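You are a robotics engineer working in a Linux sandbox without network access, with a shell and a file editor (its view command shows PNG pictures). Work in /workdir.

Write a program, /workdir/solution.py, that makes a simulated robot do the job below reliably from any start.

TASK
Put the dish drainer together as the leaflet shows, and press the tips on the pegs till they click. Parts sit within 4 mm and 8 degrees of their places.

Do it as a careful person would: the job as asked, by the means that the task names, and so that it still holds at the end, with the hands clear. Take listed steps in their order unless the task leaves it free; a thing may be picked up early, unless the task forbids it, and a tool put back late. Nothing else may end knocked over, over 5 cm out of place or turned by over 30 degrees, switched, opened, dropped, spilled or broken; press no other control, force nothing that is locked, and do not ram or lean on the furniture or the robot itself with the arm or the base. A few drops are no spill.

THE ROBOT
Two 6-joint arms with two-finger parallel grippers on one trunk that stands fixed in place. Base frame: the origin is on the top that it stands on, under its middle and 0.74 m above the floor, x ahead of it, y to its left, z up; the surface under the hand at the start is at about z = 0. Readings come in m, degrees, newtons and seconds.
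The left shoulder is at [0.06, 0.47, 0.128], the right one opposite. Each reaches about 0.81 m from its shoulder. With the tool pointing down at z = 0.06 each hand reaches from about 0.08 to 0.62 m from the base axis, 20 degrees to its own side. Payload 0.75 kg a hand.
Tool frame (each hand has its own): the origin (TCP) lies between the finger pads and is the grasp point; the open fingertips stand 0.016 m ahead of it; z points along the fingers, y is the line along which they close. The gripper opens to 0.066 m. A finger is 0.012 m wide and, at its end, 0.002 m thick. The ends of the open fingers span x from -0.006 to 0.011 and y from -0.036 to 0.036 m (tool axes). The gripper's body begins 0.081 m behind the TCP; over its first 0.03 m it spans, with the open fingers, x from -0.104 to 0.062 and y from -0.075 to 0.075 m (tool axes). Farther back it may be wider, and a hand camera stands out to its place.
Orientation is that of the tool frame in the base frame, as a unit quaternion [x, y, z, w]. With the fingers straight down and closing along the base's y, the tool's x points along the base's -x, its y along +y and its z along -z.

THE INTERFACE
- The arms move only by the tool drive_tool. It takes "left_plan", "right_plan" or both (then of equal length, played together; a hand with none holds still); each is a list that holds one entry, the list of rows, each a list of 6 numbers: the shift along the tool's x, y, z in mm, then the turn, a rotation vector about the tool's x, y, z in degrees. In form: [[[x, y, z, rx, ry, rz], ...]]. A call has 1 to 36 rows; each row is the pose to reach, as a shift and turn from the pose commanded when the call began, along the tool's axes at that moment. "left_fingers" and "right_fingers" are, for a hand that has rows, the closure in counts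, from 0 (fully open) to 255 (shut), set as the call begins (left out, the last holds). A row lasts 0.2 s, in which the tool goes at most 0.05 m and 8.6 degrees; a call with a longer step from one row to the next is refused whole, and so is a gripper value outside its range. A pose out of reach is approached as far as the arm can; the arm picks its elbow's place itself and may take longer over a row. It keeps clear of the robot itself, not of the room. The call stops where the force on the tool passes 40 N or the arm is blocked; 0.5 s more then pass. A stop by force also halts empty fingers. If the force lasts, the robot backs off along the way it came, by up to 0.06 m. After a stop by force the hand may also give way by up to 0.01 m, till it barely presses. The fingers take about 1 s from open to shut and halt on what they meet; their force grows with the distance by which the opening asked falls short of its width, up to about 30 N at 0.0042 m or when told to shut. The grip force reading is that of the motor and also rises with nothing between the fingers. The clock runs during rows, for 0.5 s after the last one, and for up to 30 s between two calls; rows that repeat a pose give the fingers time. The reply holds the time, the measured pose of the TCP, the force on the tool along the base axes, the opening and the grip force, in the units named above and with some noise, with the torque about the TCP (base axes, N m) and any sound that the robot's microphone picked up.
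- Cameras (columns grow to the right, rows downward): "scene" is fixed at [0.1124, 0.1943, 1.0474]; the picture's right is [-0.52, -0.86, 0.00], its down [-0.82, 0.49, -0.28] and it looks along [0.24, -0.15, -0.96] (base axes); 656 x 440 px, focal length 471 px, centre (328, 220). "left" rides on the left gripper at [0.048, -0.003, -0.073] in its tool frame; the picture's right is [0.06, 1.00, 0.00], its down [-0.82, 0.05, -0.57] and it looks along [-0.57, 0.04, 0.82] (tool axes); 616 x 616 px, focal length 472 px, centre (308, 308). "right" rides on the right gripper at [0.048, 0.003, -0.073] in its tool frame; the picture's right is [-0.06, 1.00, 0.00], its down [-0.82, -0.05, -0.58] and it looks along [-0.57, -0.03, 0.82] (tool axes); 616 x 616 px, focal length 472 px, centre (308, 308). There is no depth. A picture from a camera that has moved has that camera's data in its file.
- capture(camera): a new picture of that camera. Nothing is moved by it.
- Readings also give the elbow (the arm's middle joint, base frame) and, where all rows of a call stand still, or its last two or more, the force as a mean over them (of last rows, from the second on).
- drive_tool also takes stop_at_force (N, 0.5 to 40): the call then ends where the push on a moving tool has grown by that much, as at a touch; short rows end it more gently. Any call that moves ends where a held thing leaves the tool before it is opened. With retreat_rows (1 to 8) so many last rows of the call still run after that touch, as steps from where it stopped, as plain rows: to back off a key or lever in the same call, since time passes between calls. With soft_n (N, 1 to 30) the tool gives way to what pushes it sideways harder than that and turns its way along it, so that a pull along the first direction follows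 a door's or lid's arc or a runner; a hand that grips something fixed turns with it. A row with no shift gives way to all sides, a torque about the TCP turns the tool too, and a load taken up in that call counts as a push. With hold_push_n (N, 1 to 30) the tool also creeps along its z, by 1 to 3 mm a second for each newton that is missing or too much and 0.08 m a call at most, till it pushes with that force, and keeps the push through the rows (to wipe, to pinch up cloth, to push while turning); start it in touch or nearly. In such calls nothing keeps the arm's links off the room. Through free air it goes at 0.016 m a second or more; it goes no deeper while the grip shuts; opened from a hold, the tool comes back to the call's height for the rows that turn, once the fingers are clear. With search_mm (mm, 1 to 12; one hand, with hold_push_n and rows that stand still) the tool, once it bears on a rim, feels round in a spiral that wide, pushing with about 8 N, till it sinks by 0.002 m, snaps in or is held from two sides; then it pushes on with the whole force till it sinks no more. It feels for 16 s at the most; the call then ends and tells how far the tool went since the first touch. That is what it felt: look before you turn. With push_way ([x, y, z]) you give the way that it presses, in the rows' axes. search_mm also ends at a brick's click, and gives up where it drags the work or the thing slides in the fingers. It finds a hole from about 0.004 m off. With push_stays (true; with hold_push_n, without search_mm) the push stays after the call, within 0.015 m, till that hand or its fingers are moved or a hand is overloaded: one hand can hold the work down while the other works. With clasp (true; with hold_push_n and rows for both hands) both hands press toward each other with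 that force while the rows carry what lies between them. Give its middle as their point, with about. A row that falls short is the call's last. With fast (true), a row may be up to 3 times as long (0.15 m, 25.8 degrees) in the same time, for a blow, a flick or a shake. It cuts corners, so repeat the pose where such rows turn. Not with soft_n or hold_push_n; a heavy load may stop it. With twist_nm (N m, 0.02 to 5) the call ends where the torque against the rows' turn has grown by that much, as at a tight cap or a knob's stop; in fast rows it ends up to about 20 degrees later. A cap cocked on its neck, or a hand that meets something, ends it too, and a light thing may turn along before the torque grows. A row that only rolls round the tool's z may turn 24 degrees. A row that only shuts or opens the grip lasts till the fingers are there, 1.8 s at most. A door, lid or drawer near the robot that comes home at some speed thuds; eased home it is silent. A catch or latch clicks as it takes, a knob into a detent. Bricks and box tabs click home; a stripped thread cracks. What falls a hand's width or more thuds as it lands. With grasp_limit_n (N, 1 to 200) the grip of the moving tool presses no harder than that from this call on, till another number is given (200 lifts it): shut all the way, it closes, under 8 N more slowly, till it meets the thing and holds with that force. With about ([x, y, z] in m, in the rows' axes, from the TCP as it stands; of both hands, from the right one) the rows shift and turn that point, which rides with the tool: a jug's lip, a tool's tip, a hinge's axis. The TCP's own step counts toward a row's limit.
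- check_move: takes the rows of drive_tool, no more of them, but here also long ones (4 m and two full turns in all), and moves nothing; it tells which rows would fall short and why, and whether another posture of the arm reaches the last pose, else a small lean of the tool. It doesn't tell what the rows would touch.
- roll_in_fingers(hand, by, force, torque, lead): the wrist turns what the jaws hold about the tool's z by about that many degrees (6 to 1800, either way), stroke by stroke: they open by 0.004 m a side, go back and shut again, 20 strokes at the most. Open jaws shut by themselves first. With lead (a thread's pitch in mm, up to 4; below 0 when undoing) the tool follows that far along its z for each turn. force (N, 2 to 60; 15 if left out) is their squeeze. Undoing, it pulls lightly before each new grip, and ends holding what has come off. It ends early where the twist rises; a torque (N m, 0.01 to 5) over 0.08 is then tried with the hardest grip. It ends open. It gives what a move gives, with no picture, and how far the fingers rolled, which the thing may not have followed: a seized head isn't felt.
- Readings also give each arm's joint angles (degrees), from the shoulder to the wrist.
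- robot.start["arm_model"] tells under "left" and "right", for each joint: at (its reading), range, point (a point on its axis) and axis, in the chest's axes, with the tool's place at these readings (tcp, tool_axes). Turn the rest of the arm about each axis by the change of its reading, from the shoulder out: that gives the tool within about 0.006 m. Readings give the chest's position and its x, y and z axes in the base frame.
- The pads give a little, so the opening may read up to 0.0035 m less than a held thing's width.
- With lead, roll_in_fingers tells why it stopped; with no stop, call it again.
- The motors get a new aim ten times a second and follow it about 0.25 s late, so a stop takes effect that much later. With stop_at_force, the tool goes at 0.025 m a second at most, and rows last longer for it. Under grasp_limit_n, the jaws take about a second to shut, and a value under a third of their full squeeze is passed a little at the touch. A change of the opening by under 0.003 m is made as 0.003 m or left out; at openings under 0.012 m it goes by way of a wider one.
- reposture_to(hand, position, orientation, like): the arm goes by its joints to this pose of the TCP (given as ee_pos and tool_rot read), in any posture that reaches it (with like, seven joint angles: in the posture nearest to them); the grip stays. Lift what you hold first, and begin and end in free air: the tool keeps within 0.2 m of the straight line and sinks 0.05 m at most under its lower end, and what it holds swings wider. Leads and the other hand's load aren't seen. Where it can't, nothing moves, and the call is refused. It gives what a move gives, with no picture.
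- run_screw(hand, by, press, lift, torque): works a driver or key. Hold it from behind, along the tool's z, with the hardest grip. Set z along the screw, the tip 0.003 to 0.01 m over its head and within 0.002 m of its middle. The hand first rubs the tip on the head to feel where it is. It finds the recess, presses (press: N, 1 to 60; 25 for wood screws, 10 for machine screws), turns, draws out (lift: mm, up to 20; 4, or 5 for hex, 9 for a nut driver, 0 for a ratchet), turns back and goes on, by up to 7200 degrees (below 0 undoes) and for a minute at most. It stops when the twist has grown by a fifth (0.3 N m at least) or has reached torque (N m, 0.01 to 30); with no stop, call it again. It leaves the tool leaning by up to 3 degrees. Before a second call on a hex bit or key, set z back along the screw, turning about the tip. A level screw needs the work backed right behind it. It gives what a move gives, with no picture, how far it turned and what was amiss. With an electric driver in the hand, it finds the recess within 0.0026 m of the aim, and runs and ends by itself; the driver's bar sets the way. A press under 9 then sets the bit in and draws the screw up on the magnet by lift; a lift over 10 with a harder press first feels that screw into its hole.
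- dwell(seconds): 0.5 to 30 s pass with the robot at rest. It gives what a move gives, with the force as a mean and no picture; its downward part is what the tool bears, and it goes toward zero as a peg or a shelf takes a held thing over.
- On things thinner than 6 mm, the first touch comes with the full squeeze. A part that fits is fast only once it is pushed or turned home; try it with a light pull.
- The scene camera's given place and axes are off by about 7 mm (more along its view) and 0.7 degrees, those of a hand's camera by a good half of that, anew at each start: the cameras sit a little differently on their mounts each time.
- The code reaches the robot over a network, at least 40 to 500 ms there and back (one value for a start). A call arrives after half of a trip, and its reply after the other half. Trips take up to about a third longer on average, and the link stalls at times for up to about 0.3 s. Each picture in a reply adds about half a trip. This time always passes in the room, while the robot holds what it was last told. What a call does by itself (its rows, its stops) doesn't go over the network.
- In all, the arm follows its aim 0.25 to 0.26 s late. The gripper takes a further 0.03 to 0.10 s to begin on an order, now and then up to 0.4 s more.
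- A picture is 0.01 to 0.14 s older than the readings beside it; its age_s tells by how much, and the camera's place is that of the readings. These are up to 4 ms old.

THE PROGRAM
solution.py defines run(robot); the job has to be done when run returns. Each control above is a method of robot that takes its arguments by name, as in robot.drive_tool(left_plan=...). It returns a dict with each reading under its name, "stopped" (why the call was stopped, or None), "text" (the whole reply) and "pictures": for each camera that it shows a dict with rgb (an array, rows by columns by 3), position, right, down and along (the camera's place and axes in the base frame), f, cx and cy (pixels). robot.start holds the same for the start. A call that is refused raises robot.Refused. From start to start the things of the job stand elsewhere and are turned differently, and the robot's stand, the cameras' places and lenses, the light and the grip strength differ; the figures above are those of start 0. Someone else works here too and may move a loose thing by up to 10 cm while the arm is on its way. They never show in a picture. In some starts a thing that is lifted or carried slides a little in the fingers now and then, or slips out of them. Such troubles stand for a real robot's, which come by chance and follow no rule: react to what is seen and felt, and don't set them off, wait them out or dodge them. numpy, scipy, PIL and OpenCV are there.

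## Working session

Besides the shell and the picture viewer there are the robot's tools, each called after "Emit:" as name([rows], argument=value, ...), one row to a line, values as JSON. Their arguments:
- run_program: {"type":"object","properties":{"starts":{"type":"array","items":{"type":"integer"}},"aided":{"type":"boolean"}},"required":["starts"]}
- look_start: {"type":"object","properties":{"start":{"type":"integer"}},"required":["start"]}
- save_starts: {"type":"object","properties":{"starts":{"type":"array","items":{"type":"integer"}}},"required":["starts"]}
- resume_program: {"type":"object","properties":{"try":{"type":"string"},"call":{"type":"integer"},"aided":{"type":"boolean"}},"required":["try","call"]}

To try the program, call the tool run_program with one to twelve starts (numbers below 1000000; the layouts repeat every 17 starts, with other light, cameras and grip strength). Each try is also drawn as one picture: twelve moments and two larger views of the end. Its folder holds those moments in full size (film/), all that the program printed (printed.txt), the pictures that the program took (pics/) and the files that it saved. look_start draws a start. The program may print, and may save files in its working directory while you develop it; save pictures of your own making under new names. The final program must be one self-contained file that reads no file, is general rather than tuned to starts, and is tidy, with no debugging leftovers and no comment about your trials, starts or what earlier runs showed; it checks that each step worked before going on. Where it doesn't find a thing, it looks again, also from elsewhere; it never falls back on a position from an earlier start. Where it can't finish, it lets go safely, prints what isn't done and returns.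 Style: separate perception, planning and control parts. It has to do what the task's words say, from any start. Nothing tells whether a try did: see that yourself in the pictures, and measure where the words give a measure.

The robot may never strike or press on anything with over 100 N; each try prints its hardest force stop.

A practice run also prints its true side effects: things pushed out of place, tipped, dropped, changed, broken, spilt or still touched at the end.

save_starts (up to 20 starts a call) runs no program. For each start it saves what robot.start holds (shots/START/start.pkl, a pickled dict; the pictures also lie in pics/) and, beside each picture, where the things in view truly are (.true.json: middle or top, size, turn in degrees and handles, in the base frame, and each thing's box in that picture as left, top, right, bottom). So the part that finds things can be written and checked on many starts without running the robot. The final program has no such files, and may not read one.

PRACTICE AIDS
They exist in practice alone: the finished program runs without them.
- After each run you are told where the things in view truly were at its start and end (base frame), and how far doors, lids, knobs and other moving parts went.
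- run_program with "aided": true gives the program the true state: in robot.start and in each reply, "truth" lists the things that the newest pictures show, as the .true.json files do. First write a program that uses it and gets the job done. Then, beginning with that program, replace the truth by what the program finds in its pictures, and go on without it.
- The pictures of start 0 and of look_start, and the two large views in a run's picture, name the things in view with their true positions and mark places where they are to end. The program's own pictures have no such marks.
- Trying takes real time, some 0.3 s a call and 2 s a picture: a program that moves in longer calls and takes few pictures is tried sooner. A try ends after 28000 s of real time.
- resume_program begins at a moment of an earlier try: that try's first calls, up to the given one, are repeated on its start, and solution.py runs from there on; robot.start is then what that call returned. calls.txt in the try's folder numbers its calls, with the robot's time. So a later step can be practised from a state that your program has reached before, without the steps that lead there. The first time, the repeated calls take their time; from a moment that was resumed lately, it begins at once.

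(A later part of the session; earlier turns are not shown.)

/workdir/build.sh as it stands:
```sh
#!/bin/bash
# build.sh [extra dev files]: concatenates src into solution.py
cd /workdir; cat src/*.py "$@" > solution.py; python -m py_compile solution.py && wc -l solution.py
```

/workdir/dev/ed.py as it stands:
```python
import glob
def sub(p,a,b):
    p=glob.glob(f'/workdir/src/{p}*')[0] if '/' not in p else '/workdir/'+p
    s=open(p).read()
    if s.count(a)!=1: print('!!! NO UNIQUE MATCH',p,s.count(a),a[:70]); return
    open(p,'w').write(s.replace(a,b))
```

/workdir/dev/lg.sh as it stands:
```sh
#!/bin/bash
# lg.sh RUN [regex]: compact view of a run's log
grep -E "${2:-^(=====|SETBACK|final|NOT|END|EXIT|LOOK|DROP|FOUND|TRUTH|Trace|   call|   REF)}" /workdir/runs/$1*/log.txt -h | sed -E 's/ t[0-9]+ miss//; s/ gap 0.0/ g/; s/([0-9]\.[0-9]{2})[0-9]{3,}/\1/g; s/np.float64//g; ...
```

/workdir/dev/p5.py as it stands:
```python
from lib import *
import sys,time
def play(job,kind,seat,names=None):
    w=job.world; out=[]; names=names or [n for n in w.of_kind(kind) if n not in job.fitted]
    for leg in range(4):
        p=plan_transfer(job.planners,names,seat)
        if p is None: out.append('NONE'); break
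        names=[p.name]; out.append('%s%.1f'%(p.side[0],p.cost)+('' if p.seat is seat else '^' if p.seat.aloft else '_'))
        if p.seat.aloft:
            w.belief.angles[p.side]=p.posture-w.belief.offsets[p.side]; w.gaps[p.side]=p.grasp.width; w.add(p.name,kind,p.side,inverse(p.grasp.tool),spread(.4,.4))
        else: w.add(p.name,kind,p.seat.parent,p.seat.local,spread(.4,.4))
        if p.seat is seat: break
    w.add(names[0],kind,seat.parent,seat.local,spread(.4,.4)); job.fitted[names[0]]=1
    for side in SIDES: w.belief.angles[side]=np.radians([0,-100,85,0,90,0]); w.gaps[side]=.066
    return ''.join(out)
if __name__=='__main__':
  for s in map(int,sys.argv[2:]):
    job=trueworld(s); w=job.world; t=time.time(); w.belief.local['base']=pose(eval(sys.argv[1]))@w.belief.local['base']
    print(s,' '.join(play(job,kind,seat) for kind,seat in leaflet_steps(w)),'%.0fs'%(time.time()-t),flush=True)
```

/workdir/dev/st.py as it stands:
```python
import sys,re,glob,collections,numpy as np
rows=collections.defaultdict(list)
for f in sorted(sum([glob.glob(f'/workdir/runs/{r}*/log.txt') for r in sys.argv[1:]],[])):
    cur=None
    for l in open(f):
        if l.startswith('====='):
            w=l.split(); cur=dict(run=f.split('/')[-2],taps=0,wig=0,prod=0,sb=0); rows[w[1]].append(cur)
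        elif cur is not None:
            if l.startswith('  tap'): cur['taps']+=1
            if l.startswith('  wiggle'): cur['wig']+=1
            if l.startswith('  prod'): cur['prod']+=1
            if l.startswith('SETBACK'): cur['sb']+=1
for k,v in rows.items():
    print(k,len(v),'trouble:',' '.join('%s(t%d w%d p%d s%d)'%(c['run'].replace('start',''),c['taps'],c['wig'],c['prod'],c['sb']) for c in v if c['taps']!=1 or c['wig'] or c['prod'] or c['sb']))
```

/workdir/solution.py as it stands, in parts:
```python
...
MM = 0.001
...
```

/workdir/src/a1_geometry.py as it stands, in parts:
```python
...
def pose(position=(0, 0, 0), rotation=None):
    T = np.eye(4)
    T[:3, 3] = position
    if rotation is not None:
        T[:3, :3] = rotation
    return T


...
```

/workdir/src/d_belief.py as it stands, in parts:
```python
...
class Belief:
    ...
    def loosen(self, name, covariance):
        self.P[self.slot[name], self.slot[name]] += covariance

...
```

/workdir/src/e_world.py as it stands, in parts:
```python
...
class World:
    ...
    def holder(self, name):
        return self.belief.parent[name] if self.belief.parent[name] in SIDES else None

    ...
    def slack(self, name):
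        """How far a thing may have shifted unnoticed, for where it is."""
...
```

```bash
cd /workdir/dev; PYTHONPATH=. python - <<'E'
from ed import sub
sub('e_', '''    def set_down(self, name, parent, local):''', '''    def leeway(self, name):
        """Where to look for a thing that isn't quite where it was. A held part may have slid down."""
        slide = np.r_[self.pose(name)[2, :3], 0, 0, 0] * 8 * MM * (self.holder(name) is not None)
        return self.slack(name) + np.outer(slide, slide)

    def set_down(self, name, parent, local):''')
sub('e_', '''            wider = self.match(shot, name, self.slack(name))''', '''            wider = self.match(shot, name, self.leeway(name))''')
sub('e_', '''                self.belief.loosen(name, self.slack(name))
                match = wider''', '''                self.belief.loosen(name, self.leeway(name))
                match = wider''')
sub('j_', '''            world.belief.loosen(thing, world.slack(thing))
            if thing in world.lost''', '''            world.belief.loosen(thing, world.leeway(thing))
            if thing in world.lost''')
sub('h_', 'HOVER = 0.016 ', 'HOVER = 0.021 ')
E
cd /workdir; ./build.sh dev/harness.py; cd dev; time python p5.py "(0,0,0)" 0 1 2 3 4 5 6 7 8 9 10 11 12 13 14 15 16 2>&1 | cut -c1-250
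```

```text
2695 solution.py
0 l0.1 l0.1 l0.2 l0.0 r0.0 r0.1 r0.1 r0.3 r0.1 r2.9 r3.3 r2.9 4s
1 l0.1 l0.0 l0.2 l0.0 r0.1 r2.0 r0.6 r0.6 r0.1 r2.8 r4.0 r4.0 3s
2 l0.0 l0.0 l0.2 l0.0 r1.5 r4.4 r0.6 r0.1 r0.3 r3.4 r2.9 r4.0 3s
3 l0.0 l0.0 l0.2 l0.0 r0.1 r0.1 r0.0 r0.0 r0.1 r2.8 r2.5 r2.5 3s
4 l0.8 l0.6 l0.2 l0.1 r1.8 r0.7 r0.6 r0.0 r0.1 r2.9 r3.1 r4.1 3s
5 l0.3 l0.2 l0.3 l0.1 r0.1 r0.1 r0.0 r0.0 r0.0 r2.5 r2.5 r3.4 3s
6 l0.2 l0.2 l0.2 l0.0 r0.1 r1.6 r0.8 r0.6 r0.1 r2.9 r3.9 r4.5 3s
7 l0.0 l0.0 l0.3 l0.0 r0.1 r0.2 r0.0 r0.2 r0.0 r2.9 r2.5 r3.3 4s
8 l0.0 l0.0 l0.2 l0.0 r0.0 r0.1 r0.1 r0.3 r0.0 r2.5 r3.4 r3.1 3s
9 l0.0 l0.0 l0.2 l0.0 r0.4 r1.4 r0.1 r0.0 r0.1 r2.5 r2.9 r3.1 5s
10 l1.3 l0.7 l0.4 l0.2 r0.7 r0.4 r0.0 r0.3 r0.0 l2.5 r2.6 r3.4 3s
11 l0.0 l0.0 l0.2 l0.0 r0.3 r5.2 r0.3 r0.0 r0.0 r2.5 r3.0 l3.0 4s
12 l0.7 l0.5 l0.2 l0.2 r0.1_l0.0 r2.6 r2.8 r0.6 r1.1 r5.8 r4.5 r4.0 2s
13 l0.0 l0.0 l0.3 l0.0 r0.0 r0.1 r0.0 r0.1 r0.0 r2.6 r2.5 r2.9 5s
14 l0.0 l0.0 l0.2 l0.2 r1.8 r2.8 r0.5 r0.3 r0.1 r2.9 r3.6 r4.1 3s
15 l1.1 l0.7 l0.6 l0.2 r0.1_l0.0 r2.8 r3.6 r0.6 r1.1 l3.4 r4.0 l7.6 16s
16 l0.0 l0.0 l0.2 l0.0 r0.0 r0.0 r0.0 r0.0 r0.0 r2.5 r2.5 l2.9 4s
real	1m12.975s
user	1m12.504s
sys	0m0.193s
```

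```bash
cd /workdir; sed -i 's/^HOVER = 0.021/HOVER = 0.016/' src/h_grasps.py; ./build.sh dev/harness.py; cd dev; cat p5.py | head -30; python p5.py "(0,0,0)" 2 10 11 12 14 15 2>&1 | cut -c1-250; cd ..; sed -i 's/^HOVER = 0.016/HOVER = 0.021/' src/h_grasps.py; ./build.sh dev/harness.py
```

```text
2695 solution.py
from lib import *
import sys,time
def play(job,kind,seat,names=None):
    w=job.world; out=[]; names=names or [n for n in w.of_kind(kind) if n not in job.fitted]
    for leg in range(4):
        p=plan_transfer(job.planners,names,seat)
        if p is None: out.append('NONE'); break
        names=[p.name]; out.append('%s%.1f'%(p.side[0],p.cost)+('' if p.seat is seat else '^' if p.seat.aloft else '_'))
        if p.seat.aloft:
            w.belief.angles[p.side]=p.posture-w.belief.offsets[p.side]; w.gaps[p.side]=p.grasp.width; w.add(p.name,kind,p.side,inverse(p.grasp.tool),spread(.4,.4))
        else: w.add(p.name,kind,p.seat.parent,p.seat.local,spread(.4,.4))
        if p.seat is seat: break
    w.add(names[0],kind,seat.parent,seat.local,spread(.4,.4)); job.fitted[names[0]]=1
    for side in SIDES: w.belief.angles[side]=np.radians([0,-100,85,0,90,0]); w.gaps[side]=.066
    return ''.join(out)
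if __name__=='__main__':
  for s in map(int,sys.argv[2:]):
    job=trueworld(s); w=job.world; t=time.time(); w.belief.local['base']=pose(eval(sys.argv[1]))@w.belief.local['base']
    print(s,' '.join(play(job,kind,seat) for kind,seat in leaflet_steps(w)),'%.0fs'%(time.time()-t),flush=True)
2 l0.0 l0.0 l0.2 l0.0 r1.5 r4.3 r0.6 r0.1 r0.3 r3.4 r2.9 r4.0 3s
10 l1.3 l0.7 l0.4 l0.2 r0.7 r0.4 r0.0 r0.3 r0.0 l2.5 r2.6 r3.4 3s
11 l0.0 l0.0 l0.2 l0.0 r0.3 r5.0 r0.3 r0.0 r0.0 r2.5 r3.0 l3.0 4s
12 l0.7 l0.4 l0.2 l0.2 r5.1 r2.4 r2.6 r0.6 r1.1 r5.8 r4.5 r4.0 2s
14 l0.0 l0.0 l0.2 l0.2 r1.7 r2.8 r0.4 r0.3 r0.1 r2.9 r3.6 r4.1 3s
15 l1.1 l0.7 l0.6 l0.2 r0.1_l0.0 r2.8 r3.6 r0.6 r1.1 l3.4 r4.0 l7.6 15s
2695 solution.py
```

Emit:
run_program(starts=[36,37,41,42,43,44,45,46,47,48,49,50])

```text
start 36: the program ran to its end; ended at 803 s after 428 calls; force stops 0; side effects: none; picture: runs/032_start36/film.png
truly, at the start (base frame, m): drainer base middle [0.249, 0.063, 0.017], turned 11.0 degrees; tall plate hoop middle [0.327, 0.381, 0.072], turned -96.0 degrees; tall plate hoop middle [0.319, 0.302, 0.072], turned -96.0 degrees; low plate hoop middle [0.332, 0.421, 0.054], turned -96.0 degrees; low plate hoop middle [0.323, 0.341, 0.054], turned -96.0 degrees; glass peg middle [0.457, -0.128, 0.077], turned -90.0 degrees; glass peg middle [0.457, -0.173, 0.077], turned -90.0 degrees; glass peg middle [0.456, -0.218, 0.077], turned -90.0 degrees; cutlery cup middle [0.335, -0.384, 0.045], turned -79.0 degrees; cup divider middle [0.456, -0.267, 0.074], turned -90.0 degrees; peg tip middle [0.291, -0.264, 0.011], turned 83.0 degrees; peg tip middle [0.304, -0.137, 0.011], turned -143.0 degrees; peg tip middle [0.317, -0.225, 0.011], turned 72.0 degrees; carbon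 cartridge middle [0.4, -0.745, 0.056], turned -90.0 degrees; sediment cartridge middle [0.38, -0.815, 0.056], turned -90.0 degrees; mineral cartridge middle [0.36, -0.885, 0.056], turned -90.0 degrees
truly, at the end (base frame, m): drainer base middle [0.249, 0.063, 0.017], turned 11.0 degrees; tall plate hoop middle [0.127, 0.038, 0.068], turned -169.0 degrees; tall plate hoop middle [0.161, 0.045, 0.068], turned -169.0 degrees; low plate hoop middle [0.224, 0.057, 0.05], turned -169.0 degrees; low plate hoop middle [0.192, 0.051, 0.05], turned -169.0 degrees; glass peg middle [0.368, 0.031, 0.073], turned -76.0 degrees; glass peg middle [0.288, 0.019, 0.073], turned -63.0 degrees; glass peg middle [0.269, 0.118, 0.073], turned -49.0 degrees; cutlery cup middle [0.345, 0.122, 0.059], turned -169.0 degrees; cup divider middle [0.346, 0.122, 0.074], turned -169.0 degrees; peg tip middle [0.368, 0.031, 0.133], turned 136.0 degrees; peg tip middle [0.269, 0.118, 0.133], turned -117.0 degrees; peg tip middle [0.288, 0.019, 0.133], turned 98.0 degrees; hoop holder middle [0.323, 0.362, 0.021], turned -97.0 degrees; carbon cartridge middle [0.4, -0.745, 0.056], turned -90.0 degrees; peg holder middle [0.454, -0.205, 0.021], turned -90.0 degrees

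start 37: the program ran to its end; ended at 783 s after 433 calls; force stops 0; side effects: none; picture: runs/032_start37/film.png
truly, at the start (base frame, m): drainer base middle [0.302, -0.012, 0.017], turned -90.0 degrees; tall plate hoop middle [0.316, 0.274, 0.072], turned -109.0 degrees; low plate hoop middle [0.355, 0.387, 0.054], turned -109.0 degrees; low plate hoop middle [0.329, 0.312, 0.054], turned -109.0 degrees; glass peg middle [0.504, -0.176, 0.077], turned -88.0 degrees; glass peg middle [0.506, -0.221, 0.077], turned -88.0 degrees; glass peg middle [0.508, -0.266, 0.077], turned -88.0 degrees; cutlery cup middle [0.214, -0.391, 0.045], turned 32.0 degrees; cup divider middle [0.51, -0.315, 0.074], turned -88.0 degrees; peg tip middle [0.417, -0.386, 0.011], turned 167.0 degrees; peg tip middle [0.379, -0.5, 0.011], turned -91.0 degrees; peg tip middle [0.37, -0.232, 0.011], turned -178.0 degrees; drainer leaflet middle [0.597, 0.099, 0.133], turned -99.0 degrees; hoop holder middle [0.335, 0.331, 0.021], turned -109.0 degrees; peg holder middle [0.507, -0.251, 0.021], turned -88.0 degrees
truly, at the end (base frame, m): drainer base middle [0.302, -0.012, 0.017], turned -90.0 degrees; tall plate hoop middle [0.301, 0.113, 0.068], turned -90.0 degrees; tall plate hoop middle [0.301, 0.08, 0.068], turned -90.0 degrees; low plate hoop middle [0.302, 0.046, 0.05], turned -90.0 degrees; low plate hoop middle [0.301, 0.013, 0.05], turned -90.0 degrees; glass peg middle [0.352, -0.042, 0.073], turned -60.0 degrees; glass peg middle [0.251, -0.043, 0.073], turned -75.0 degrees; glass peg middle [0.247, -0.123, 0.073], turned -60.0 degrees; cutlery cup middle [0.34, -0.118, 0.059], turned 90.0 degrees; cup divider middle [0.34, -0.118, 0.074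], turned -90.0 degrees; peg tip middle [0.251, -0.043, 0.133], turned 175.0 degrees; peg tip middle [0.352, -0.042, 0.133], turned 43.0 degrees; peg tip middle [0.247, -0.123, 0.133], turned -160.0 degrees; hoop holder middle [0.332, 0.333, 0.021], turned -110.0 degrees; peg holder middle [0.505, -0.252, 0.021], turned -88.0 degrees
Setback: the tip 3 isn't where it was.

start 41: the program ran to its end; ended at 702 s after 411 calls; force stops 0; side effects: none; picture: runs/032_start41/film.png
truly, at the start (base frame, m): drainer base middle [0.319, 0.035, 0.017], turned -91.0 degrees; tall plate hoop middle [0.274, 0.372, 0.072], turned -81.0 degrees; tall plate hoop middle [0.287, 0.293, 0.072], turned -81.0 degrees; low plate hoop middle [0.267, 0.412, 0.054], turned -81.0 degrees; low plate hoop middle [0.281, 0.333, 0.054], turned -81.0 degrees; glass peg middle [0.429, -0.197, 0.077], turned -65.0 degrees; glass peg middle [0.448, -0.238, 0.077], turned -65.0 degrees; glass peg middle [0.468, -0.278, 0.077], turned -65.0 degrees; cutlery cup middle [0.173, -0.339, 0.045], turned 85.0 degrees; cup divider middle [0.489, -0.323, 0.074], turned -65.0 degrees; peg tip middle [0.501, -0.114, 0.011], turned -166.0 degrees; peg tip middle [0.175, -0.171, 0.011], turned -88.0 degrees; peg tip middle [0.311, -0.241, 0.011], turned 133.0 degrees; drainer leaflet middle [0.637, 0.094, 0.133], turned -90.0 degrees; peg holder middle [0.461, -0.265, 0.021], turned -65.0 degrees; hoop holder middle [0.277, 0.352, 0.021], turned -81.0 degrees
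truly, at the end (base frame, m): drainer base middle [0.319, 0.035, 0.017], turned -91.0 degrees; tall plate hoop middle [0.32, 0.161, 0.068], turned -91.0 degrees; tall plate hoop middle [0.32, 0.128, 0.068], turned -91.0 degrees; low plate hoop middle [0.32, 0.094, 0.05], turned -90.0 degrees; low plate hoop middle [0.319, 0.062, 0.05], turned -91.0 degrees; glass peg middle [0.268, 0.006, 0.073], turned -45.0 degrees; glass peg middle [0.262, -0.073, 0.073], turned -30.0 degrees; glass peg middle [0.369, 0.005, 0.073], turned -77.0 degrees; cutlery cup middle [0.356, -0.069, 0.059], turned 89.0 degrees; cup divider middle [0.356, -0.069, 0.074], turned 89.0 degrees; peg tip middle [0.369, 0.005, 0.133], turned -153.0 degrees; peg tip middle [0.262, -0.073, 0.133], turned -104.0 degrees; peg tip middle [0.268, 0.006, 0.133], turned -123.0 degrees; hoop holder middle [0.277, 0.353, 0.021], turned -80.0 degrees; carbon cartridge middle [0.4, -0.745, 0.056], turned -90.0 degrees; peg holder middle [0.458, -0.265, 0.021], turned -64.0 degrees

start 42: the program ran to its end; ended at 711 s after 424 calls; force stops 0; side effects: none; picture: runs/032_start42/film.png
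truly, at the start (base frame, m): drainer base middle [0.336, 0.055, 0.017], turned -96.0 degrees; tall plate hoop middle [0.38, 0.359, 0.072], turned -74.0 degrees; low plate hoop middle [0.369, 0.397, 0.054], turned -74.0 degrees; glass peg middle [0.485, -0.218, 0.077], turned -116.0 degrees; glass peg middle [0.465, -0.258, 0.077], turned -116.0 degrees; glass peg middle [0.446, -0.299, 0.077], turned -116.0 degrees; cutlery cup middle [0.146, -0.07, 0.045], turned 178.0 degrees; cup divider middle [0.424, -0.343, 0.074], turned -116.0 degrees; peg tip middle [0.244, -0.201, 0.011], turned -29.0 degrees; peg tip middle [0.463, -0.415, 0.011], turned 6.0 degrees; peg tip middle [0.185, -0.368, 0.011], turned -107.0 degrees; peg holder middle [0.452, -0.285, 0.021], turned -116.0 degrees; drainer leaflet middle [0.61, 0.101, 0.133], turned -87.0 degrees; hoop holder middle [0.386, 0.34, 0.021], turned -74.0 degrees
truly, at the end (base frame, m): drainer base middle [0.336, 0.055, 0.017], turned -96.0 degrees; tall plate hoop middle [0.351, 0.183, 0.068], turned -96.0 degrees; tall plate hoop middle [0.347, 0.147, 0.068], turned -96.0 degrees; low plate hoop middle [0.343, 0.114, 0.05], turned -96.0 degrees; low plate hoop middle [0.339, 0.081, 0.05], turned -96.0 degrees; glass peg middle [0.269, -0.048, 0.073], turned -81.0 degrees; glass peg middle [0.383, 0.02, 0.073], turned -96.0 degrees; glass peg middle [0.283, 0.031, 0.073], turned -66.0 degrees; cutlery cup middle [0.362, -0.053, 0.059], turned 84.0 degrees; cup divider middle [0.362, -0.053, 0.074], turned -96.0 degrees; peg tip middle [0.283, 0.031, 0.133], turned -21.0 degrees; peg tip middle [0.383, 0.02, 0.133], turned 30.0 degrees; peg tip middle [0.269, -0.048, 0.133], turned -83.0 degrees; hoop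 holder middle [0.383, 0.341, 0.021], turned -73.0 degrees; peg holder middle [0.451, -0.286, 0.021], turned -116.0 degrees; carbon cartridge middle [0.4, -0.745, 0.056], turned -90.0 degrees

start 43: the program ran to its end; ended at 827 s after 423 calls; force stops 0; side effects: none; picture: runs/032_start43/film.png
truly, at the start (base frame, m): drainer base middle [0.237, 0.0, 0.017], turned 10.0 degrees; tall plate hoop middle [0.299, 0.273, 0.072], turned -66.0 degrees; glass peg middle [0.379, -0.204, 0.077], turned -92.0 degrees; glass peg middle [0.377, -0.249, 0.077], turned -92.0 degrees; glass peg middle [0.376, -0.294, 0.077], turned -92.0 degrees; cutlery cup middle [0.179, -0.298, 0.045], turned 78.0 degrees; cup divider middle [0.374, -0.342, 0.074], turned -92.0 degrees; peg tip middle [0.201, -0.156, 0.011], turned 13.0 degrees; peg tip middle [0.452, -0.269, 0.011], turned -33.0 degrees; peg tip middle [0.243, -0.196, 0.011], turned -139.0 degrees; peg holder middle [0.376, -0.279, 0.021], turned -92.0 degrees; drainer leaflet middle [0.574, 0.018, 0.133], turned -97.0 degrees; hoop holder middle [0.275, 0.328, 0.021], turned -66.0 degrees
truly, at the end (base frame, m): drainer base middle [0.237, -0.001, 0.017], turned 10.0 degrees; tall plate hoop middle [0.114, -0.022, 0.068], turned -170.0 degrees; tall plate hoop middle [0.147, -0.015, 0.068], turned -170.0 degrees; low plate hoop middle [0.179, -0.011, 0.05], turned -170.0 degrees; low plate hoop middle [0.212, -0.005, 0.05], turned -170.0 degrees; glass peg middle [0.275, -0.045, 0.073], turned -80.0 degrees; glass peg middle [0.355, -0.037, 0.073], turned -66.0 degrees; glass peg middle [0.259, 0.054, 0.073], turned -66.0 degrees; cutlery cup middle [0.334, 0.055, 0.059],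 turned -169.0 degrees; cup divider middle [0.335, 0.055, 0.074], turned -169.0 degrees; peg tip middle [0.275, -0.045, 0.133], turned 23.0 degrees; peg tip middle [0.259, 0.054, 0.133], turned 6.0 degrees; peg tip middle [0.355, -0.037, 0.133], turned -24.0 degrees; hoop holder middle [0.274, 0.328, 0.021], turned -67.0 degrees; peg holder middle [0.375, -0.279, 0.021], turned -92.0 degrees; carbon cartridge middle [0.35, -0.795, 0.056], turned -90.0 degrees

start 44: the program ran to its end; ended at 644 s after 296 calls; force stops 0; side effects: dr hoop0 is still touched; picture: runs/032_start44/film.png
truly, at the start (base frame, m): drainer base middle [0.228, -0.036, 0.017], turned 87.0 degrees; tall plate hoop middle [0.34, 0.335, 0.072], turned -114.0 degrees; tall plate hoop middle [0.308, 0.262, 0.072], turned -114.0 degrees; low plate hoop middle [0.356, 0.372, 0.054], turned -114.0 degrees; low plate hoop middle [0.324, 0.298, 0.054], turned -114.0 degrees; glass peg middle [0.417, -0.187, 0.077], turned -75.0 degrees; glass peg middle [0.429, -0.231, 0.077], turned -75.0 degrees; glass peg middle [0.441, -0.274, 0.077], turned -75.0 degrees; cutlery cup middle [0.211, -0.294, 0.045], turned 29.0 degrees; cup divider middle [0.454, -0.321, 0.074], turned -75.0 degrees; peg tip middle [0.324, -0.246, 0.011], turned -88.0 degrees; peg tip middle [0.423, 0.114, 0.011], turned -12.0 degrees; peg tip middle [0.54, -0.291, 0.011], turned -87.0 degrees; drainer leaflet middle [0.599, 0.072, 0.133], turned -88.0 degrees; peg holder middle [0.437, -0.26, 0.021], turned -75.0 degrees; hoop holder middle [0.332, 0.317, 0.021], turned -114.0 degrees
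truly, at the end (base frame, m): drainer base middle [0.228, -0.036, 0.017], turned 87.0 degrees; tall plate hoop middle [0.309, -0.508, 0.279], turned 54.0 degrees; tall plate hoop middle [0.307, 0.262, 0.072], turned -114.0 degrees; low plate hoop middle [0.356, 0.371, 0.054], turned -114.0 degrees; low plate hoop middle [0.323, 0.298, 0.054], turned -114.0 degrees; glass peg middle [0.417, -0.187, 0.077], turned -75.0 degrees; glass peg middle [0.429, -0.231, 0.077], turned -75.0 degrees; glass peg middle [0.441, -0.274, 0.077], turned -75.0 degrees; cutlery cup middle [0.211, -0.294, 0.045], turned 29.0 degrees; cup divider middle [0.454, -0.321, 0.074], turned -75.0 degrees; peg tip middle [0.324, -0.246, 0.011], turned -88.0 degrees; peg tip middle [0.423, 0.114, 0.011], turned -12.0 degrees; peg tip middle [0.54, -0.291, 0.011], turned -87.0 degrees; carbon cartridge middle [0.4, -0.745, 0.056], turned -90.0 degrees; peg holder middle [0.437, -0.26, 0.021], turned -75.0 degrees; drainer leaflet middle [0.599, 0.072, 0.133], turned -88.0 degrees
Setback: the hoop 3 isn't where it was.
Setback: the hoop 3 isn't where it was.
Setback: there is no free way to the hoop 3.
Setback: there is no free way to the hoop 3.
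Setback: there is no free way to the hoop 3.
Setback: there is no free way to the hoop 3.
Given up: there is no free way to the hoop 3
Setback: there is no place to set the hoop 3 down.
Setback: there is no place to set the hoop 3 down.
Setback: there is no place to set the hoop 3 down.
Given up: there is no place to set the hoop 3 down
Not fitted: ['cup', 'tip 1', 'tip 2', 'tip 3', 'hoop 1', 'hoop 2', 'hoop 3', 'hoop 4', 'peg 1', 'peg 2', 'peg 3', 'divider']

start 45: the program ran to its end; ended at 729 s after 428 calls; force stops 0; side effects: none; picture: runs/032_start45/film.png
truly, at the start (base frame, m): drainer base middle [0.253, 0.029, 0.017], turned -13.0 degrees; tall plate hoop middle [0.461, 0.297, 0.072], turned -100.0 degrees; tall plate hoop middle [0.447, 0.218, 0.072], turned -100.0 degrees; low plate hoop middle [0.468, 0.336, 0.054], turned -100.0 degrees; low plate hoop middle [0.454, 0.258, 0.054], turned -100.0 degrees; glass peg middle [0.449, -0.185, 0.077], turned -83.0 degrees; glass peg middle [0.455, -0.229, 0.077], turned -83.0 degrees; glass peg middle [0.46, -0.274, 0.077], turned -83.0 degrees; cutlery cup middle [0.196, -0.167, 0.045], turned 129.0 degrees; cup divider middle [0.466, -0.323, 0.074], turned -83.0 degrees; peg tip middle [0.356, -0.366, 0.011], turned 65.0 degrees; peg tip middle [0.486, 0.061, 0.011], turned -48.0 degrees; peg tip middle [0.47, -0.042, 0.011], turned -168.0 degrees; peg holder middle [0.459, -0.259, 0.021], turned -83.0 degrees; hoop holder middle [0.458, 0.277, 0.021], turned -100.0 degrees; drainer leaflet middle [0.664, 0.105, 0.133], turned -89.0 degrees
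truly, at the end (base frame, m): drainer base middle [0.253, 0.029, 0.017], turned -13.0 degrees; tall plate hoop middle [0.13, 0.058, 0.068], turned 167.0 degrees; tall plate hoop middle [0.165, 0.05, 0.068], turned 167.0 degrees; low plate hoop middle [0.228, 0.036, 0.05], turned 167.0 degrees; low plate hoop middle [0.196, 0.043, 0.05], turned 166.0 degrees; glass peg middle [0.271, -0.026, 0.073], turned -72.0 degrees; glass peg middle [0.348, -0.049, 0.073], turned -59.0 degrees; glass peg middle [0.294, 0.071, 0.073], turned -44.0 degrees; cutlery cup middle [0.364, 0.043, 0.059], turned 168.0 degrees; cup divider middle [0.365, 0.043, 0.074], turned 168.0 degrees; peg tip middle [0.271, -0.026, 0.133], turned 112.0 degrees; peg tip middle [0.294, 0.071, 0.133], turned -76.0 degrees; peg tip middle [0.348, -0.049, 0.133], turned -151.0 degrees; hoop holder middle [0.456, 0.277, 0.021], turned -100.0 degrees; carbon cartridge middle [0.4, -0.745, 0.056], turned -90.0 degrees; peg holder middle [0.457, -0.261, 0.021], turned -83.0 degrees

start 46: the program ran to its end; ended at 972 s after 509 calls; force stops 0; side effects: none; picture: runs/032_start46/film.png
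truly, at the start (base frame, m): drainer base middle [0.369, 0.048, 0.017], turned 85.0 degrees; tall plate hoop middle [0.282, 0.35, 0.072], turned -77.0 degrees; tall plate hoop middle [0.3, 0.273, 0.072], turned -77.0 degrees; low plate hoop middle [0.273, 0.389, 0.054], turned -77.0 degrees; low plate hoop middle [0.291, 0.312, 0.054], turned -77.0 degrees; glass peg middle [0.437, -0.176, 0.077], turned -92.0 degrees; glass peg middle [0.435, -0.221, 0.077], turned -92.0 degrees; glass peg middle [0.433, -0.266, 0.077], turned -92.0 degrees; cutlery cup middle [0.444, -0.44, 0.045], turned -7.0 degrees; cup divider middle [0.431, -0.315, 0.074], turned -92.0 degrees; peg tip middle [0.656, -0.241, 0.011], turned 179.0 degrees; peg tip middle [0.296, -0.42, 0.011], turned 91.0 degrees; peg tip middle [0.243, -0.38, 0.011], turned -120.0 degrees; peg holder middle [0.434, -0.251, 0.021], turned -92.0 degrees; hoop holder middle [0.286, 0.331, 0.021], turned -77.0 degrees; drainer leaflet middle [0.648, 0.043, 0.133], turned -87.0 degrees
truly, at the end (base frame, m): drainer base middle [0.369, 0.048, 0.017], turned 85.0 degrees; tall plate hoop middle [0.36, -0.044, 0.068], turned 85.0 degrees; tall plate hoop middle [0.357, -0.079, 0.068], turned -95.0 degrees; low plate hoop middle [0.364, -0.011, 0.05], turned -95.0 degrees; low plate hoop middle [0.367, 0.022, 0.05], turned -95.0 degrees; glass peg middle [0.422, 0.073, 0.073], turned -48.0 degrees; glass peg middle [0.322, 0.082, 0.073], turned -53.0 degrees; glass peg middle [0.434, 0.152, 0.073], turned -127.0 degrees; cutlery cup middle [0.341, 0.156, 0.059], turned 84.0 degrees; cup divider middle [0.342, 0.156, 0.074], turned -96.0 degrees; peg tip middle [0.422, 0.073, 0.133], turned -155.0 degrees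; peg tip middle [0.322, 0.082, 0.133], turned -6.0 degrees; peg tip middle [0.434, 0.152, 0.133], turned -35.0 degrees; hoop holder middle [0.286, 0.331, 0.021], turned -77.0 degrees; peg holder middle [0.433, -0.25, 0.021], turned -93.0 degrees
Setback: the left arm stopped: stopped in row 18 (left hand): the held thing left the tool; the commanded pose is now the measured one.

start 47: the program ran to its end; ended at 780 s after 454 calls; force stops 0; side effects: none; picture: runs/032_start47/film.png
truly, at the start (base frame, m): drainer base middle [0.223, 0.057, 0.017], turned -90.0 degrees; tall plate hoop middle [0.303, 0.354, 0.072], turned -120.0 degrees; tall plate hoop middle [0.263, 0.285, 0.072], turned -120.0 degrees; low plate hoop middle [0.323, 0.389, 0.054], turned -120.0 degrees; low plate hoop middle [0.283, 0.319, 0.054], turned -120.0 degrees; glass peg middle [0.295, -0.177, 0.077], turned -53.0 degrees; glass peg middle [0.322, -0.213, 0.077], turned -53.0 degrees; glass peg middle [0.349, -0.249, 0.077], turned -53.0 degrees; cutlery cup middle [0.285, -0.47, 0.045], turned -84.0 degrees; cup divider middle [0.379, -0.288, 0.074], turned -53.0 degrees; peg tip middle [0.213, -0.189, 0.011], turned 1.0 degrees; peg tip middle [0.387, -0.028, 0.011], turned -101.0 degrees; peg tip middle [0.27, -0.378, 0.011], turned 69.0 degrees; drainer leaflet middle [0.535, 0.113, 0.133], turned -89.0 degrees; peg holder middle [0.34, -0.237, 0.021], turned -53.0 degrees; hoop holder middle [0.293, 0.337, 0.021], turned -120.0 degrees
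truly, at the end (base frame, m): drainer base middle [0.223, 0.057, 0.017], turned -90.0 degrees; tall plate hoop middle [0.222, 0.182, 0.068], turned -90.0 degrees; tall plate hoop middle [0.223, 0.146, 0.068], turned -90.0 degrees; low plate hoop middle [0.223, 0.114, 0.05], turned -90.0 degrees; low plate hoop middle [0.222, 0.083, 0.05], turned -90.0 degrees; glass peg middle [0.173, 0.026, 0.073], turned -59.0 degrees; glass peg middle [0.169, -0.054, 0.073], turned -30.0 degrees; glass peg middle [0.273, 0.028, 0.073], turned -58.0 degrees; cutlery cup middle [0.262, -0.047, 0.059], turned -90.0 degrees; cup divider middle [0.262, -0.047, 0.074], turned 90.0 degrees; peg tip middle [0.169, -0.054, 0.133], turned 16.0 degrees; peg tip middle [0.273, 0.028, 0.133], turned -69.0 degrees; peg tip middle [0.173, 0.026, 0.133], turned -171.0 degrees; hoop holder middle [0.293, 0.337, 0.021], turned -120.0 degrees; carbon cartridge middle [0.3, -0.745, 0.056], turned -90.0 degrees; peg holder middle [0.339, -0.238, 0.021], turned -53.0 degrees

start 48: the program ran to its end; ended at 794 s after 451 calls; force stops 0; side effects: none; picture: runs/032_start48/film.png
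truly, at the start (base frame, m): drainer base middle [0.312, 0.019, 0.017], turned 15.0 degrees; tall plate hoop middle [0.224, 0.33, 0.072], turned -67.0 degrees; tall plate hoop middle [0.255, 0.256, 0.072], turned -67.0 degrees; low plate hoop middle [0.209, 0.367, 0.054], turned -67.0 degrees; low plate hoop middle [0.24, 0.293, 0.054], turned -67.0 degrees; glass peg middle [0.376, -0.215, 0.077], turned -96.0 degrees; glass peg middle [0.371, -0.26, 0.077], turned -96.0 degrees; glass peg middle [0.367, -0.305, 0.077], turned -96.0 degrees; cutlery cup middle [0.131, -0.241, 0.045], turned -118.0 degrees; cup divider middle [0.362, -0.353, 0.074], turned -96.0 degrees; peg tip middle [0.283, -0.207, 0.011], turned -34.0 degrees; peg tip middle [0.1, -0.339, 0.011], turned 100.0 degrees; peg tip middle [0.588, -0.286, 0.011], turned -14.0 degrees; peg holder middle [0.368, -0.29, 0.021], turned -96.0 degrees; hoop holder middle [0.232, 0.311, 0.021], turned -67.0 degrees; drainer leaflet middle [0.625, -0.025, 0.133], turned -90.0 degrees
truly, at the end (base frame, m): drainer base middle [0.312, 0.019, 0.017], turned 15.0 degrees; tall plate hoop middle [0.224, -0.004, 0.068], turned -165.0 degrees; tall plate hoop middle [0.192, -0.013, 0.068], turned -165.0 degrees; low plate hoop middle [0.287, 0.012, 0.05], turned -165.0 degrees; low plate hoop middle [0.255, 0.004, 0.05], turned -165.0 degrees; glass peg middle [0.354, -0.021, 0.073], turned -73.0 degrees; glass peg middle [0.433, -0.005, 0.073], turned -74.0 degrees; glass peg middle [0.328, 0.076, 0.073], turned -77.0 degrees; cutlery cup middle [0.405, 0.083, 0.059], turned 15.0 degrees; cup divider middle [0.405, 0.083, 0.074], turned -165.0 degrees; peg tip middle [0.354, -0.021, 0.133], turned -17.0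 degrees; peg tip middle [0.433, -0.005, 0.133], turned -142.0 degrees; peg tip middle [0.328, 0.076, 0.133], turned 11.0 degrees; peg holder middle [0.367, -0.29, 0.021], turned -96.0 degrees; hoop holder middle [0.231, 0.312, 0.021], turned -67.0 degrees

start 49: the program ran to its end; ended at 1191 s after 542 calls; force stops 0; side effects: none; picture: runs/032_start49/film.png
truly, at the start (base frame, m): drainer base middle [0.412, 0.041, 0.017], turned 83.0 degrees; tall plate hoop middle [0.311, 0.355, 0.072], turned -89.0 degrees; tall plate hoop middle [0.313, 0.275, 0.072], turned -89.0 degrees; low plate hoop middle [0.311, 0.395, 0.054], turned -89.0 degrees; low plate hoop middle [0.312, 0.315, 0.054], turned -89.0 degrees; glass peg middle [0.444, -0.177, 0.077], turned -84.0 degrees; glass peg middle [0.449, -0.222, 0.077], turned -84.0 degrees; glass peg middle [0.454, -0.266, 0.077], turned -84.0 degrees; cutlery cup middle [0.255, -0.41, 0.045], turned 88.0 degrees; cup divider middle [0.459, -0.315, 0.074], turned -84.0 degrees; peg tip middle [0.338, -0.222, 0.011], turned -11.0 degrees; peg tip middle [0.227, -0.316, 0.011], turned -17.0 degrees; peg holder middle [0.452, -0.252, 0.021], turned -84.0 degrees; hoop holder middle [0.312, 0.335, 0.021], turned -89.0 degrees; drainer leaflet middle [0.653, 0.017, 0.133], turned -89.0 degrees
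truly, at the end (base frame, m): drainer base middle [0.412, 0.041, 0.017], turned 83.0 degrees; tall plate hoop middle [0.396, -0.082, 0.068], turned -97.0 degrees; tall plate hoop middle [0.4, -0.05, 0.068], turned -97.0 degrees; low plate hoop middle [0.405, -0.017, 0.05], turned -97.0 degrees; low plate hoop middle [0.409, 0.016, 0.05], turned -97.0 degrees; glass peg middle [0.465, 0.065, 0.073], turned -97.0 degrees; glass peg middle [0.366, 0.077, 0.073], turned -65.0 degrees; glass peg middle [0.48, 0.143, 0.073], turned -112.0 degrees; cutlery cup middle [0.387, 0.151, 0.059], turned -98.0 degrees; cup divider middle [0.388, 0.151, 0.074], turned -98.0 degrees; peg tip middle [0.366, 0.078, 0.133], turned -179.0 degrees; peg tip middle [0.465, 0.065, 0.133], turned 140.0 degrees; hoop holder middle [0.312, 0.335, 0.021], turned -89.0 degrees; peg holder middle [0.451, -0.251, 0.021], turned -84.0 degrees; carbon cartridge middle [0.4, -0.745, 0.056], turned -90.0 degrees; sediment cartridge middle [0.38, -0.815, 0.056], turned -90.0 degrees

start 50: the program ran to its end; ended at 830 s after 432 calls; force stops 0; side effects: none; picture: runs/032_start50/film.png
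truly, at the start (base frame, m): drainer base middle [0.225, 0.026, 0.017], turned -98.0 degrees; tall plate hoop middle [0.417, 0.334, 0.072], turned -127.0 degrees; tall plate hoop middle [0.369, 0.27, 0.072], turned -127.0 degrees; low plate hoop middle [0.393, 0.302, 0.054], turned -127.0 degrees; glass peg middle [0.44, -0.165, 0.077], turned -90.0 degrees; glass peg middle [0.44, -0.21, 0.077], turned -90.0 degrees; glass peg middle [0.44, -0.255, 0.077], turned -90.0 degrees; cutlery cup middle [0.395, -0.406, 0.045], turned -63.0 degrees; cup divider middle [0.44, -0.304, 0.074], turned -90.0 degrees; peg tip middle [0.516, -0.295, 0.011], turned 75.0 degrees; peg tip middle [0.304, -0.23, 0.011], turned -19.0 degrees; peg tip middle [0.405, 0.049, 0.011], turned -24.0 degrees; peg holder middle [0.44, -0.24, 0.021], turned -90.0 degrees; hoop holder middle [0.405, 0.318, 0.021], turned -127.0 degrees; drainer leaflet middle [0.625, 0.016, 0.133], turned -89.0 degrees
truly, at the end (base frame, m): drainer base middle [0.225, 0.026, 0.017], turned -98.0 degrees; tall plate hoop middle [0.238, 0.117, 0.068], turned -98.0 degrees; tall plate hoop middle [0.243, 0.15, 0.068], turned -98.0 degrees; low plate hoop middle [0.228, 0.052, 0.05], turned -98.0 degrees; low plate hoop middle [0.233, 0.084, 0.05], turned -98.0 degrees; glass peg middle [0.171, 0.004, 0.073], turned -68.0 degrees; glass peg middle [0.155, -0.075, 0.073], turned -68.0 degrees; glass peg middle [0.27, -0.011, 0.073], turned -26.0 degrees; cutlery cup middle [0.248, -0.084, 0.059], turned -98.0 degrees; cup divider middle [0.249, -0.084, 0.074], turned -98.0 degrees; peg tip middle [0.171, 0.004, 0.133], turned 142.0 degrees; peg tip middle [0.155, -0.075, 0.133], turned 2.0 degrees; peg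 tip middle [0.27, -0.011, 0.133], turned -46.0 degrees; hoop holder middle [0.403, 0.319, 0.021], turned -127.0 degrees; carbon cartridge middle [0.4, -0.745, 0.056], turned -90.0 degrees; peg holder middle [0.439, -0.241, 0.021], turned -90.0 degrees
```

```bash
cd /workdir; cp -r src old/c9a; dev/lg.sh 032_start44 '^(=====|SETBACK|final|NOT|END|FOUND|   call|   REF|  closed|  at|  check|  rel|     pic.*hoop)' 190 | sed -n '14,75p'
```

```text
 check leaflet [0.42]
 check leaflet [0.42]
 pic 39 left hoop holder score 0.57 seen 2273 share 0.78 strain 5.2 [-2.48 1.35 1.52] [0.07 0.12 0.25]
 check hoop holder [0.57]
 pic 40 left hoop holder score 0.59 seen 2623 share 0.84 strain 4.0 [-0.62 0.31 0.44] [-0.03 0.13 -0.06]
 check hoop holder [0.59]
FOUND []
 pic 41 left hoop holder score 0.58 seen 2049 share 0.66 strain 7.6 [-1.78 -0.53 -0.29] [-0.11 -0.08 0.08]
 pic 41 left tall hoop score 0.73 seen 602 share 0.77 strain 4.1 [0.12 -0.13 0.7] [-0.04 -0.04 -0.11]
 pic 41 left low hoop score 0.23 seen 250 share 0.46 strain 0.9 [0.04 -0.07 0.03] [0.02 0.31 0.]
 pic 41 left tall hoop score 0.06 seen 629 share 0.77 strain 3.1 [-0.2 -0.28 0.01] [0.11 -1.62 0.04]
 pic 41 left low hoop score 0.63 seen 385 share 0.66 strain 2.8 [-0.03 0.15 0.01] [-0.15 0. -0.07]
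 pic 41 left tall hoop score 0.58 seen 669 share 0.85 strain 3.4 [-0.25 -0.03 0.09] [-0.12 0.26 0.02]
 pic 41 left low hoop score 0.13 seen 469 share 0.81 strain 2.9 [-0.09 0.17 0.24] [-0.12 -1.53 -0.2]
 pic 41 left tall hoop score 0.23 seen 489 share 0.55 strain 13.4 [0.27 0. -0.07] [-0.09 3.99 -0.39]
 pic 41 left low hoop score 0.49 seen 370 share 0.55 strain 8.5 [-0.09 0.04 -0.02] [-0.13 0.55 -0.14]
 pic 42 scene hoop holder score 0.58 seen 538 share 0.81 strain 1.1 [1.22 0.69 0.88] [-0.02 -0.07 -0.25]
===== hoop 3 left to base pitch 38 cost 1.3
 pic 43 left hoop holder score 0.56 seen 1588 share 0.44 strain 3.3 [0.5 0.2 0.78] [-0.11 -0.09 0.13]
 pic 43 left tall hoop score 0.62 seen 760 share 0.54 strain 1.3 [-0.1 -0.11 0.29] [0.01 0.2 0.01]
 at c120 [-1.41 -0.03 0.08] [0.1 -0. 0.2] F [0.1, -1.1, 2.2] g237
 closed c121 [-1.59 -0.13 -0.81] [-0. 0.2 -0.] F [-0.4, 0.1, 3.2] g029
 pic 44 right tall hoop score 0.59 seen 767 share 1.00 strain 2.7 [-0.51 0.77 2.46] [0.85 0.8 0.48]
 pic 45 left tall hoop score 0.58 seen 718 share 0.55 strain 6.1 [0.59 -0.33 -0.34] [-0.09 -0.57 -0.58]
 rel sd [0.17 0.11 0.19] {'base': [0.58, 0.59], 'hoop 3': [0.59, 0.57]}
 pic 46 right tall hoop score 0.55 seen 542 share 0.82 strain 2.0 [-2.75 0.28 -0.49] [0.19 1.57 1.79]
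 pic 47 left tall hoop score 0.66 seen 596 share 0.41 strain 3.0 [-0.95 0.09 0.22] [-0.05 0.28 -0.59]
 pic 48 right tall hoop score 0.54 seen 722 share 0.76 strain 25.1 [0.83 -0.02 0.96] [0.2 -0.37 -1.25]
 pic 48 right tall hoop score 0.68 seen 663 share 0.72 strain 0.8 [-1.42 -2.16 0.88] [-0.14 0.32 -1.06]
 pic 49 left tall hoop score 0.62 seen 632 share 0.43 strain 8.0 [0.98 2.33 0.23] [0.31 -0.35 -0.06]
 rel sd [0.47 0.4 0.27] {'base': [0.58, None, 0.45, None], 'hoop 3': [0.55, 0.65, 0.68, 0.62]}
 pic 50 left tall hoop score 0.27 seen 650 share 0.46 strain 4.5 [0.3 0.07 -0.01] [0.82 -2. 0.25]
 pic 50 left tall hoop score 0.32 seen 651 share 0.46 strain 19.8 [0.77 -2.24 0.02] [-0.83 -2.23 -1.13]
 pic 51 right tall hoop score 0.03 seen 799 share 0.84 strain 0.1 [0.03 -0.04 -0.] [-0.02 -0.01 -0.05]
 pic 51 right tall hoop score 0.06 seen 799 share 0.85 strain 1.0 [-0.3 0.25 -0.01] [1.08 1.4 -0.18]
final hoop 3 [0.26, 0] 1.7 mm 2.2 deg
 call 145 drive_tool None ['heard: thud']
 pic 52 right tall hoop score 0.12 seen 694 share 0.77 strain 2.6 [-2.33 1.11 -3.21] [-1.06 -2.09 -1.61]
 pic 52 right tall hoop score 0.12 seen 697 share 0.77 strain 2.6 [-2.28 1.25 -3.36] [-0.89 -2.19 -1.68]
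 pic 53 right tall hoop score 0.14 seen 632 share 0.87 strain 2.4 [-1.13 3.1 -0.58] [5.71 0.75 3.31]
 pic 53 right tall hoop score 0.14 seen 632 share 0.87 strain 1.9 [-1.18 2.7 -0.22] [5.32 0.98 3.02]
 check hoop 3 [0.0, 0.0]
 pic 54 right tall hoop score 0.12 seen 688 share 0.91 strain 5.0 [-0.65 -3.18 -2.97] [-4.27 3.95 -8.56]
 pic 54 right tall hoop score 0.15 seen 755 share 0.88 strain 4.4 [0.5 -0.14 0.45] [0.96 -7.16 -10.61]
 pic 55 right tall hoop score 0.21 seen 815 share 0.86 strain 7.8 [-2.75 -0.83 0.2] [-1.16 -13.28 -2.18]
 pic 55 right tall hoop score 0.22 seen 819 share 0.87 strain 9.4 [-0.51 -1.18 0.21] [-2.18 -16.34 2.54]
 check hoop 3 [0.0, 0.0]
SETBACK 152 the hoop 3 isn't where it was
 check base [0.65]
 pic 57 right tall hoop score 0.14 seen 842 share 0.84 strain 9.3 [-4.92 -0.48 -2.15] [2.76 -14.27 -1.48]
 pic 57 right tall hoop score 0.14 seen 835 share 0.83 strain 16.8 [-2.68 -2.65 -5.23] [0.79 -20.66 -7.8]
 pic 58 left tall hoop score 0.46 seen 528 share 0.89 strain 12.9 [-0.34 0.23 -1.13] [0.64 -2.81 0.27]
 check hoop 3 [0.0, 0.46]
 pic 59 scene hoop holder score 0.59 seen 485 share 0.72 strain 0.9 [0.69 0.74 0.42] [0. -0.03 -0.4]
===== hoop 3 right to base pitch 0 cost 0.1
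 pic 60 right tall hoop score 0.09 seen 641 share 0.62 strain 0.1 [0.09 -0. 0.49] [0.02 -0.13 -0.04]
 pic 60 right tall hoop score 0.30 seen 671 share 0.57 strain 10.3 [0. 0.01 0.33] [0.82 4.52 0.17]
 at c170 [0.07 1.26 -0.81] [0.2 -0.1 0.] F [-0.4, 1.6, 3.0] g243
 closed c171 [-0.33 0.66 -1.6] [0.2 0. 0.2] F [-0.5, -0.1, 2.4] g
SETBACK 171 the hoop 3 isn't where it was
 check base [0.64]
 pic 62 right tall hoop score 0.14 seen 539 share 0.88 strain 4.3 [-0.5 0.12 -0.97] [-0.63 3.23 1.4]
```

```bash
cd /workdir; dev/lg.sh 032_start46 '^(=====|SETBACK|NOT|END|FOUND|   call|   REF)' 190; echo; dev/lg.sh 032_start49 '^(=====|SETBACK|NOT|END|FOUND|   call|   REF|CHECK)' 150; python dev/st.py 032
```

```text
FOUND []
FOUND []
===== hoop 1 left to base pitch 28 cost 0.7
===== hoop 3 left to base pitch 18 cost 0.5
===== hoop 4 left to base pitch 12 cost 0.3
===== hoop 2 left to base pitch 12 cost 0.2
===== cup right to table pitch 10 cost 0.1
===== cup left to base pitch 0 cost 0.0
 call 215 drive_tool stopped in row 18 (left hand): the held thing left the tool; the commanded pose is now the measured one ['stopped in row 18 (left hand): the held thing left the tool; th
SETBACK 215 the left arm stopped: stopped in row 18 (left hand): the held thing left the tool; the commanded pose is now the measured one
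FOUND [('cup', array([287., 109., 67.]), 10)]
===== cup left to base pitch 0 cost 0.2
===== divider right to cup pitch 60 cost 2.9
===== peg 3 right to base pitch 60 cost 3.7
===== peg 2 right to base pitch 30 cost 0.6
===== peg 1 right to base pitch 40 cost 1.1
===== tip 3 right to peg 1 pitch 40 cost 4.5
 call 405 drive_tool None ['heard: snap']
===== tip 1 right to peg 2 pitch 30 cost 4.1
 call 437 drive_tool None ['heard: snap']
===== tip 2 right to table pitch 0 cost 2.8
===== tip 2 left to peg 3 pitch 0 cost 2.5
 call 494 drive_tool None ['heard: snap']
END real 862 sim 972 calls 509 pics 146

FOUND []
FOUND []
CHECKPOINT 93 real 170 sim 238
===== hoop 3 left to base pitch 35 cost 1.0
CHECKPOINT 120 real 215 sim 292
===== hoop 1 left to base pitch 28 cost 0.7
CHECKPOINT 153 real 269 sim 354
===== hoop 4 left to base pitch 25 cost 0.6
CHECKPOINT 186 real 322 sim 417
===== hoop 2 left to base pitch 18 cost 0.3
CHECKPOINT 217 real 379 sim 480
===== cup right to table pitch 0 cost 0.0
===== cup left to base pitch 10 cost 0.4
CHECKPOINT 270 real 462 sim 591
===== divider right to cup pitch 60 cost 3.3
CHECKPOINT 302 real 520 sim 660
===== peg 3 right to base pitch 70 cost 4.1
CHECKPOINT 325 real 558 sim 704
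===== peg 2 right to base pitch 30 cost 0.6
CHECKPOINT 349 real 602 sim 756
===== peg 1 right to base pitch 40 cost 1.1
CHECKPOINT 378 real 644 sim 811
===== tip 2 right to peg 1 pitch 40 cost 4.6
 call 405 drive_tool None ['heard: snap']
CHECKPOINT 411 real 713 sim 881
===== tip 3 right to peg 2 pitch 30 cost 4.0
 call 442 drive_tool None ['heard: snap']
CHECKPOINT 448 real 788 sim 954
FOUND [('tip 1', array([246., 63., 11.]), 0)]
===== tip 1 left to peg 3 pitch 10 cost 3.0
 call 528 drive_tool None ['heard: snap']
END real 955 sim 1190 calls 542 pics 159
hoop 54 trouble: 032_41(t2 w1 p0 s0) 032_44(t1 w0 p0 s1) 032_44(t0 w0 p0 s1) 032_44(t0 w0 p0 s0) 032_44(t0 w0 p0 s1) 032_44(t0 w0 p0 s0) 032_44(t0 w0 p0 s1) 032_44(t0 w0 p0 s0) 032_44(t0 w0 p0 s1) 032_44(t0 w0 p0 s0) 032_44(t0 w0 p0 s4) 032_49(t2 w1 p0 s0)
cup 14 trouble: 032_46(t0 w0 p0 s0) 032_46(t0 w0 p0 s1) 032_49(t0 w0 p0 s0)
divider 11 trouble: 032_36(t2 w1 p0 s0)
peg 33 trouble: 032_36(t1 w1 p0 s0) 032_41(t1 w1 p0 s0) 032_46(t1 w1 p0 s0) 032_48(t1 w1 p0 s0)
tip 35 trouble: 032_37(t0 w0 p0 s1) 032_46(t0 w0 p0 s0) 032_47(t2 w0 p0 s0) 032_50(t2 w0 p0 s0)
```

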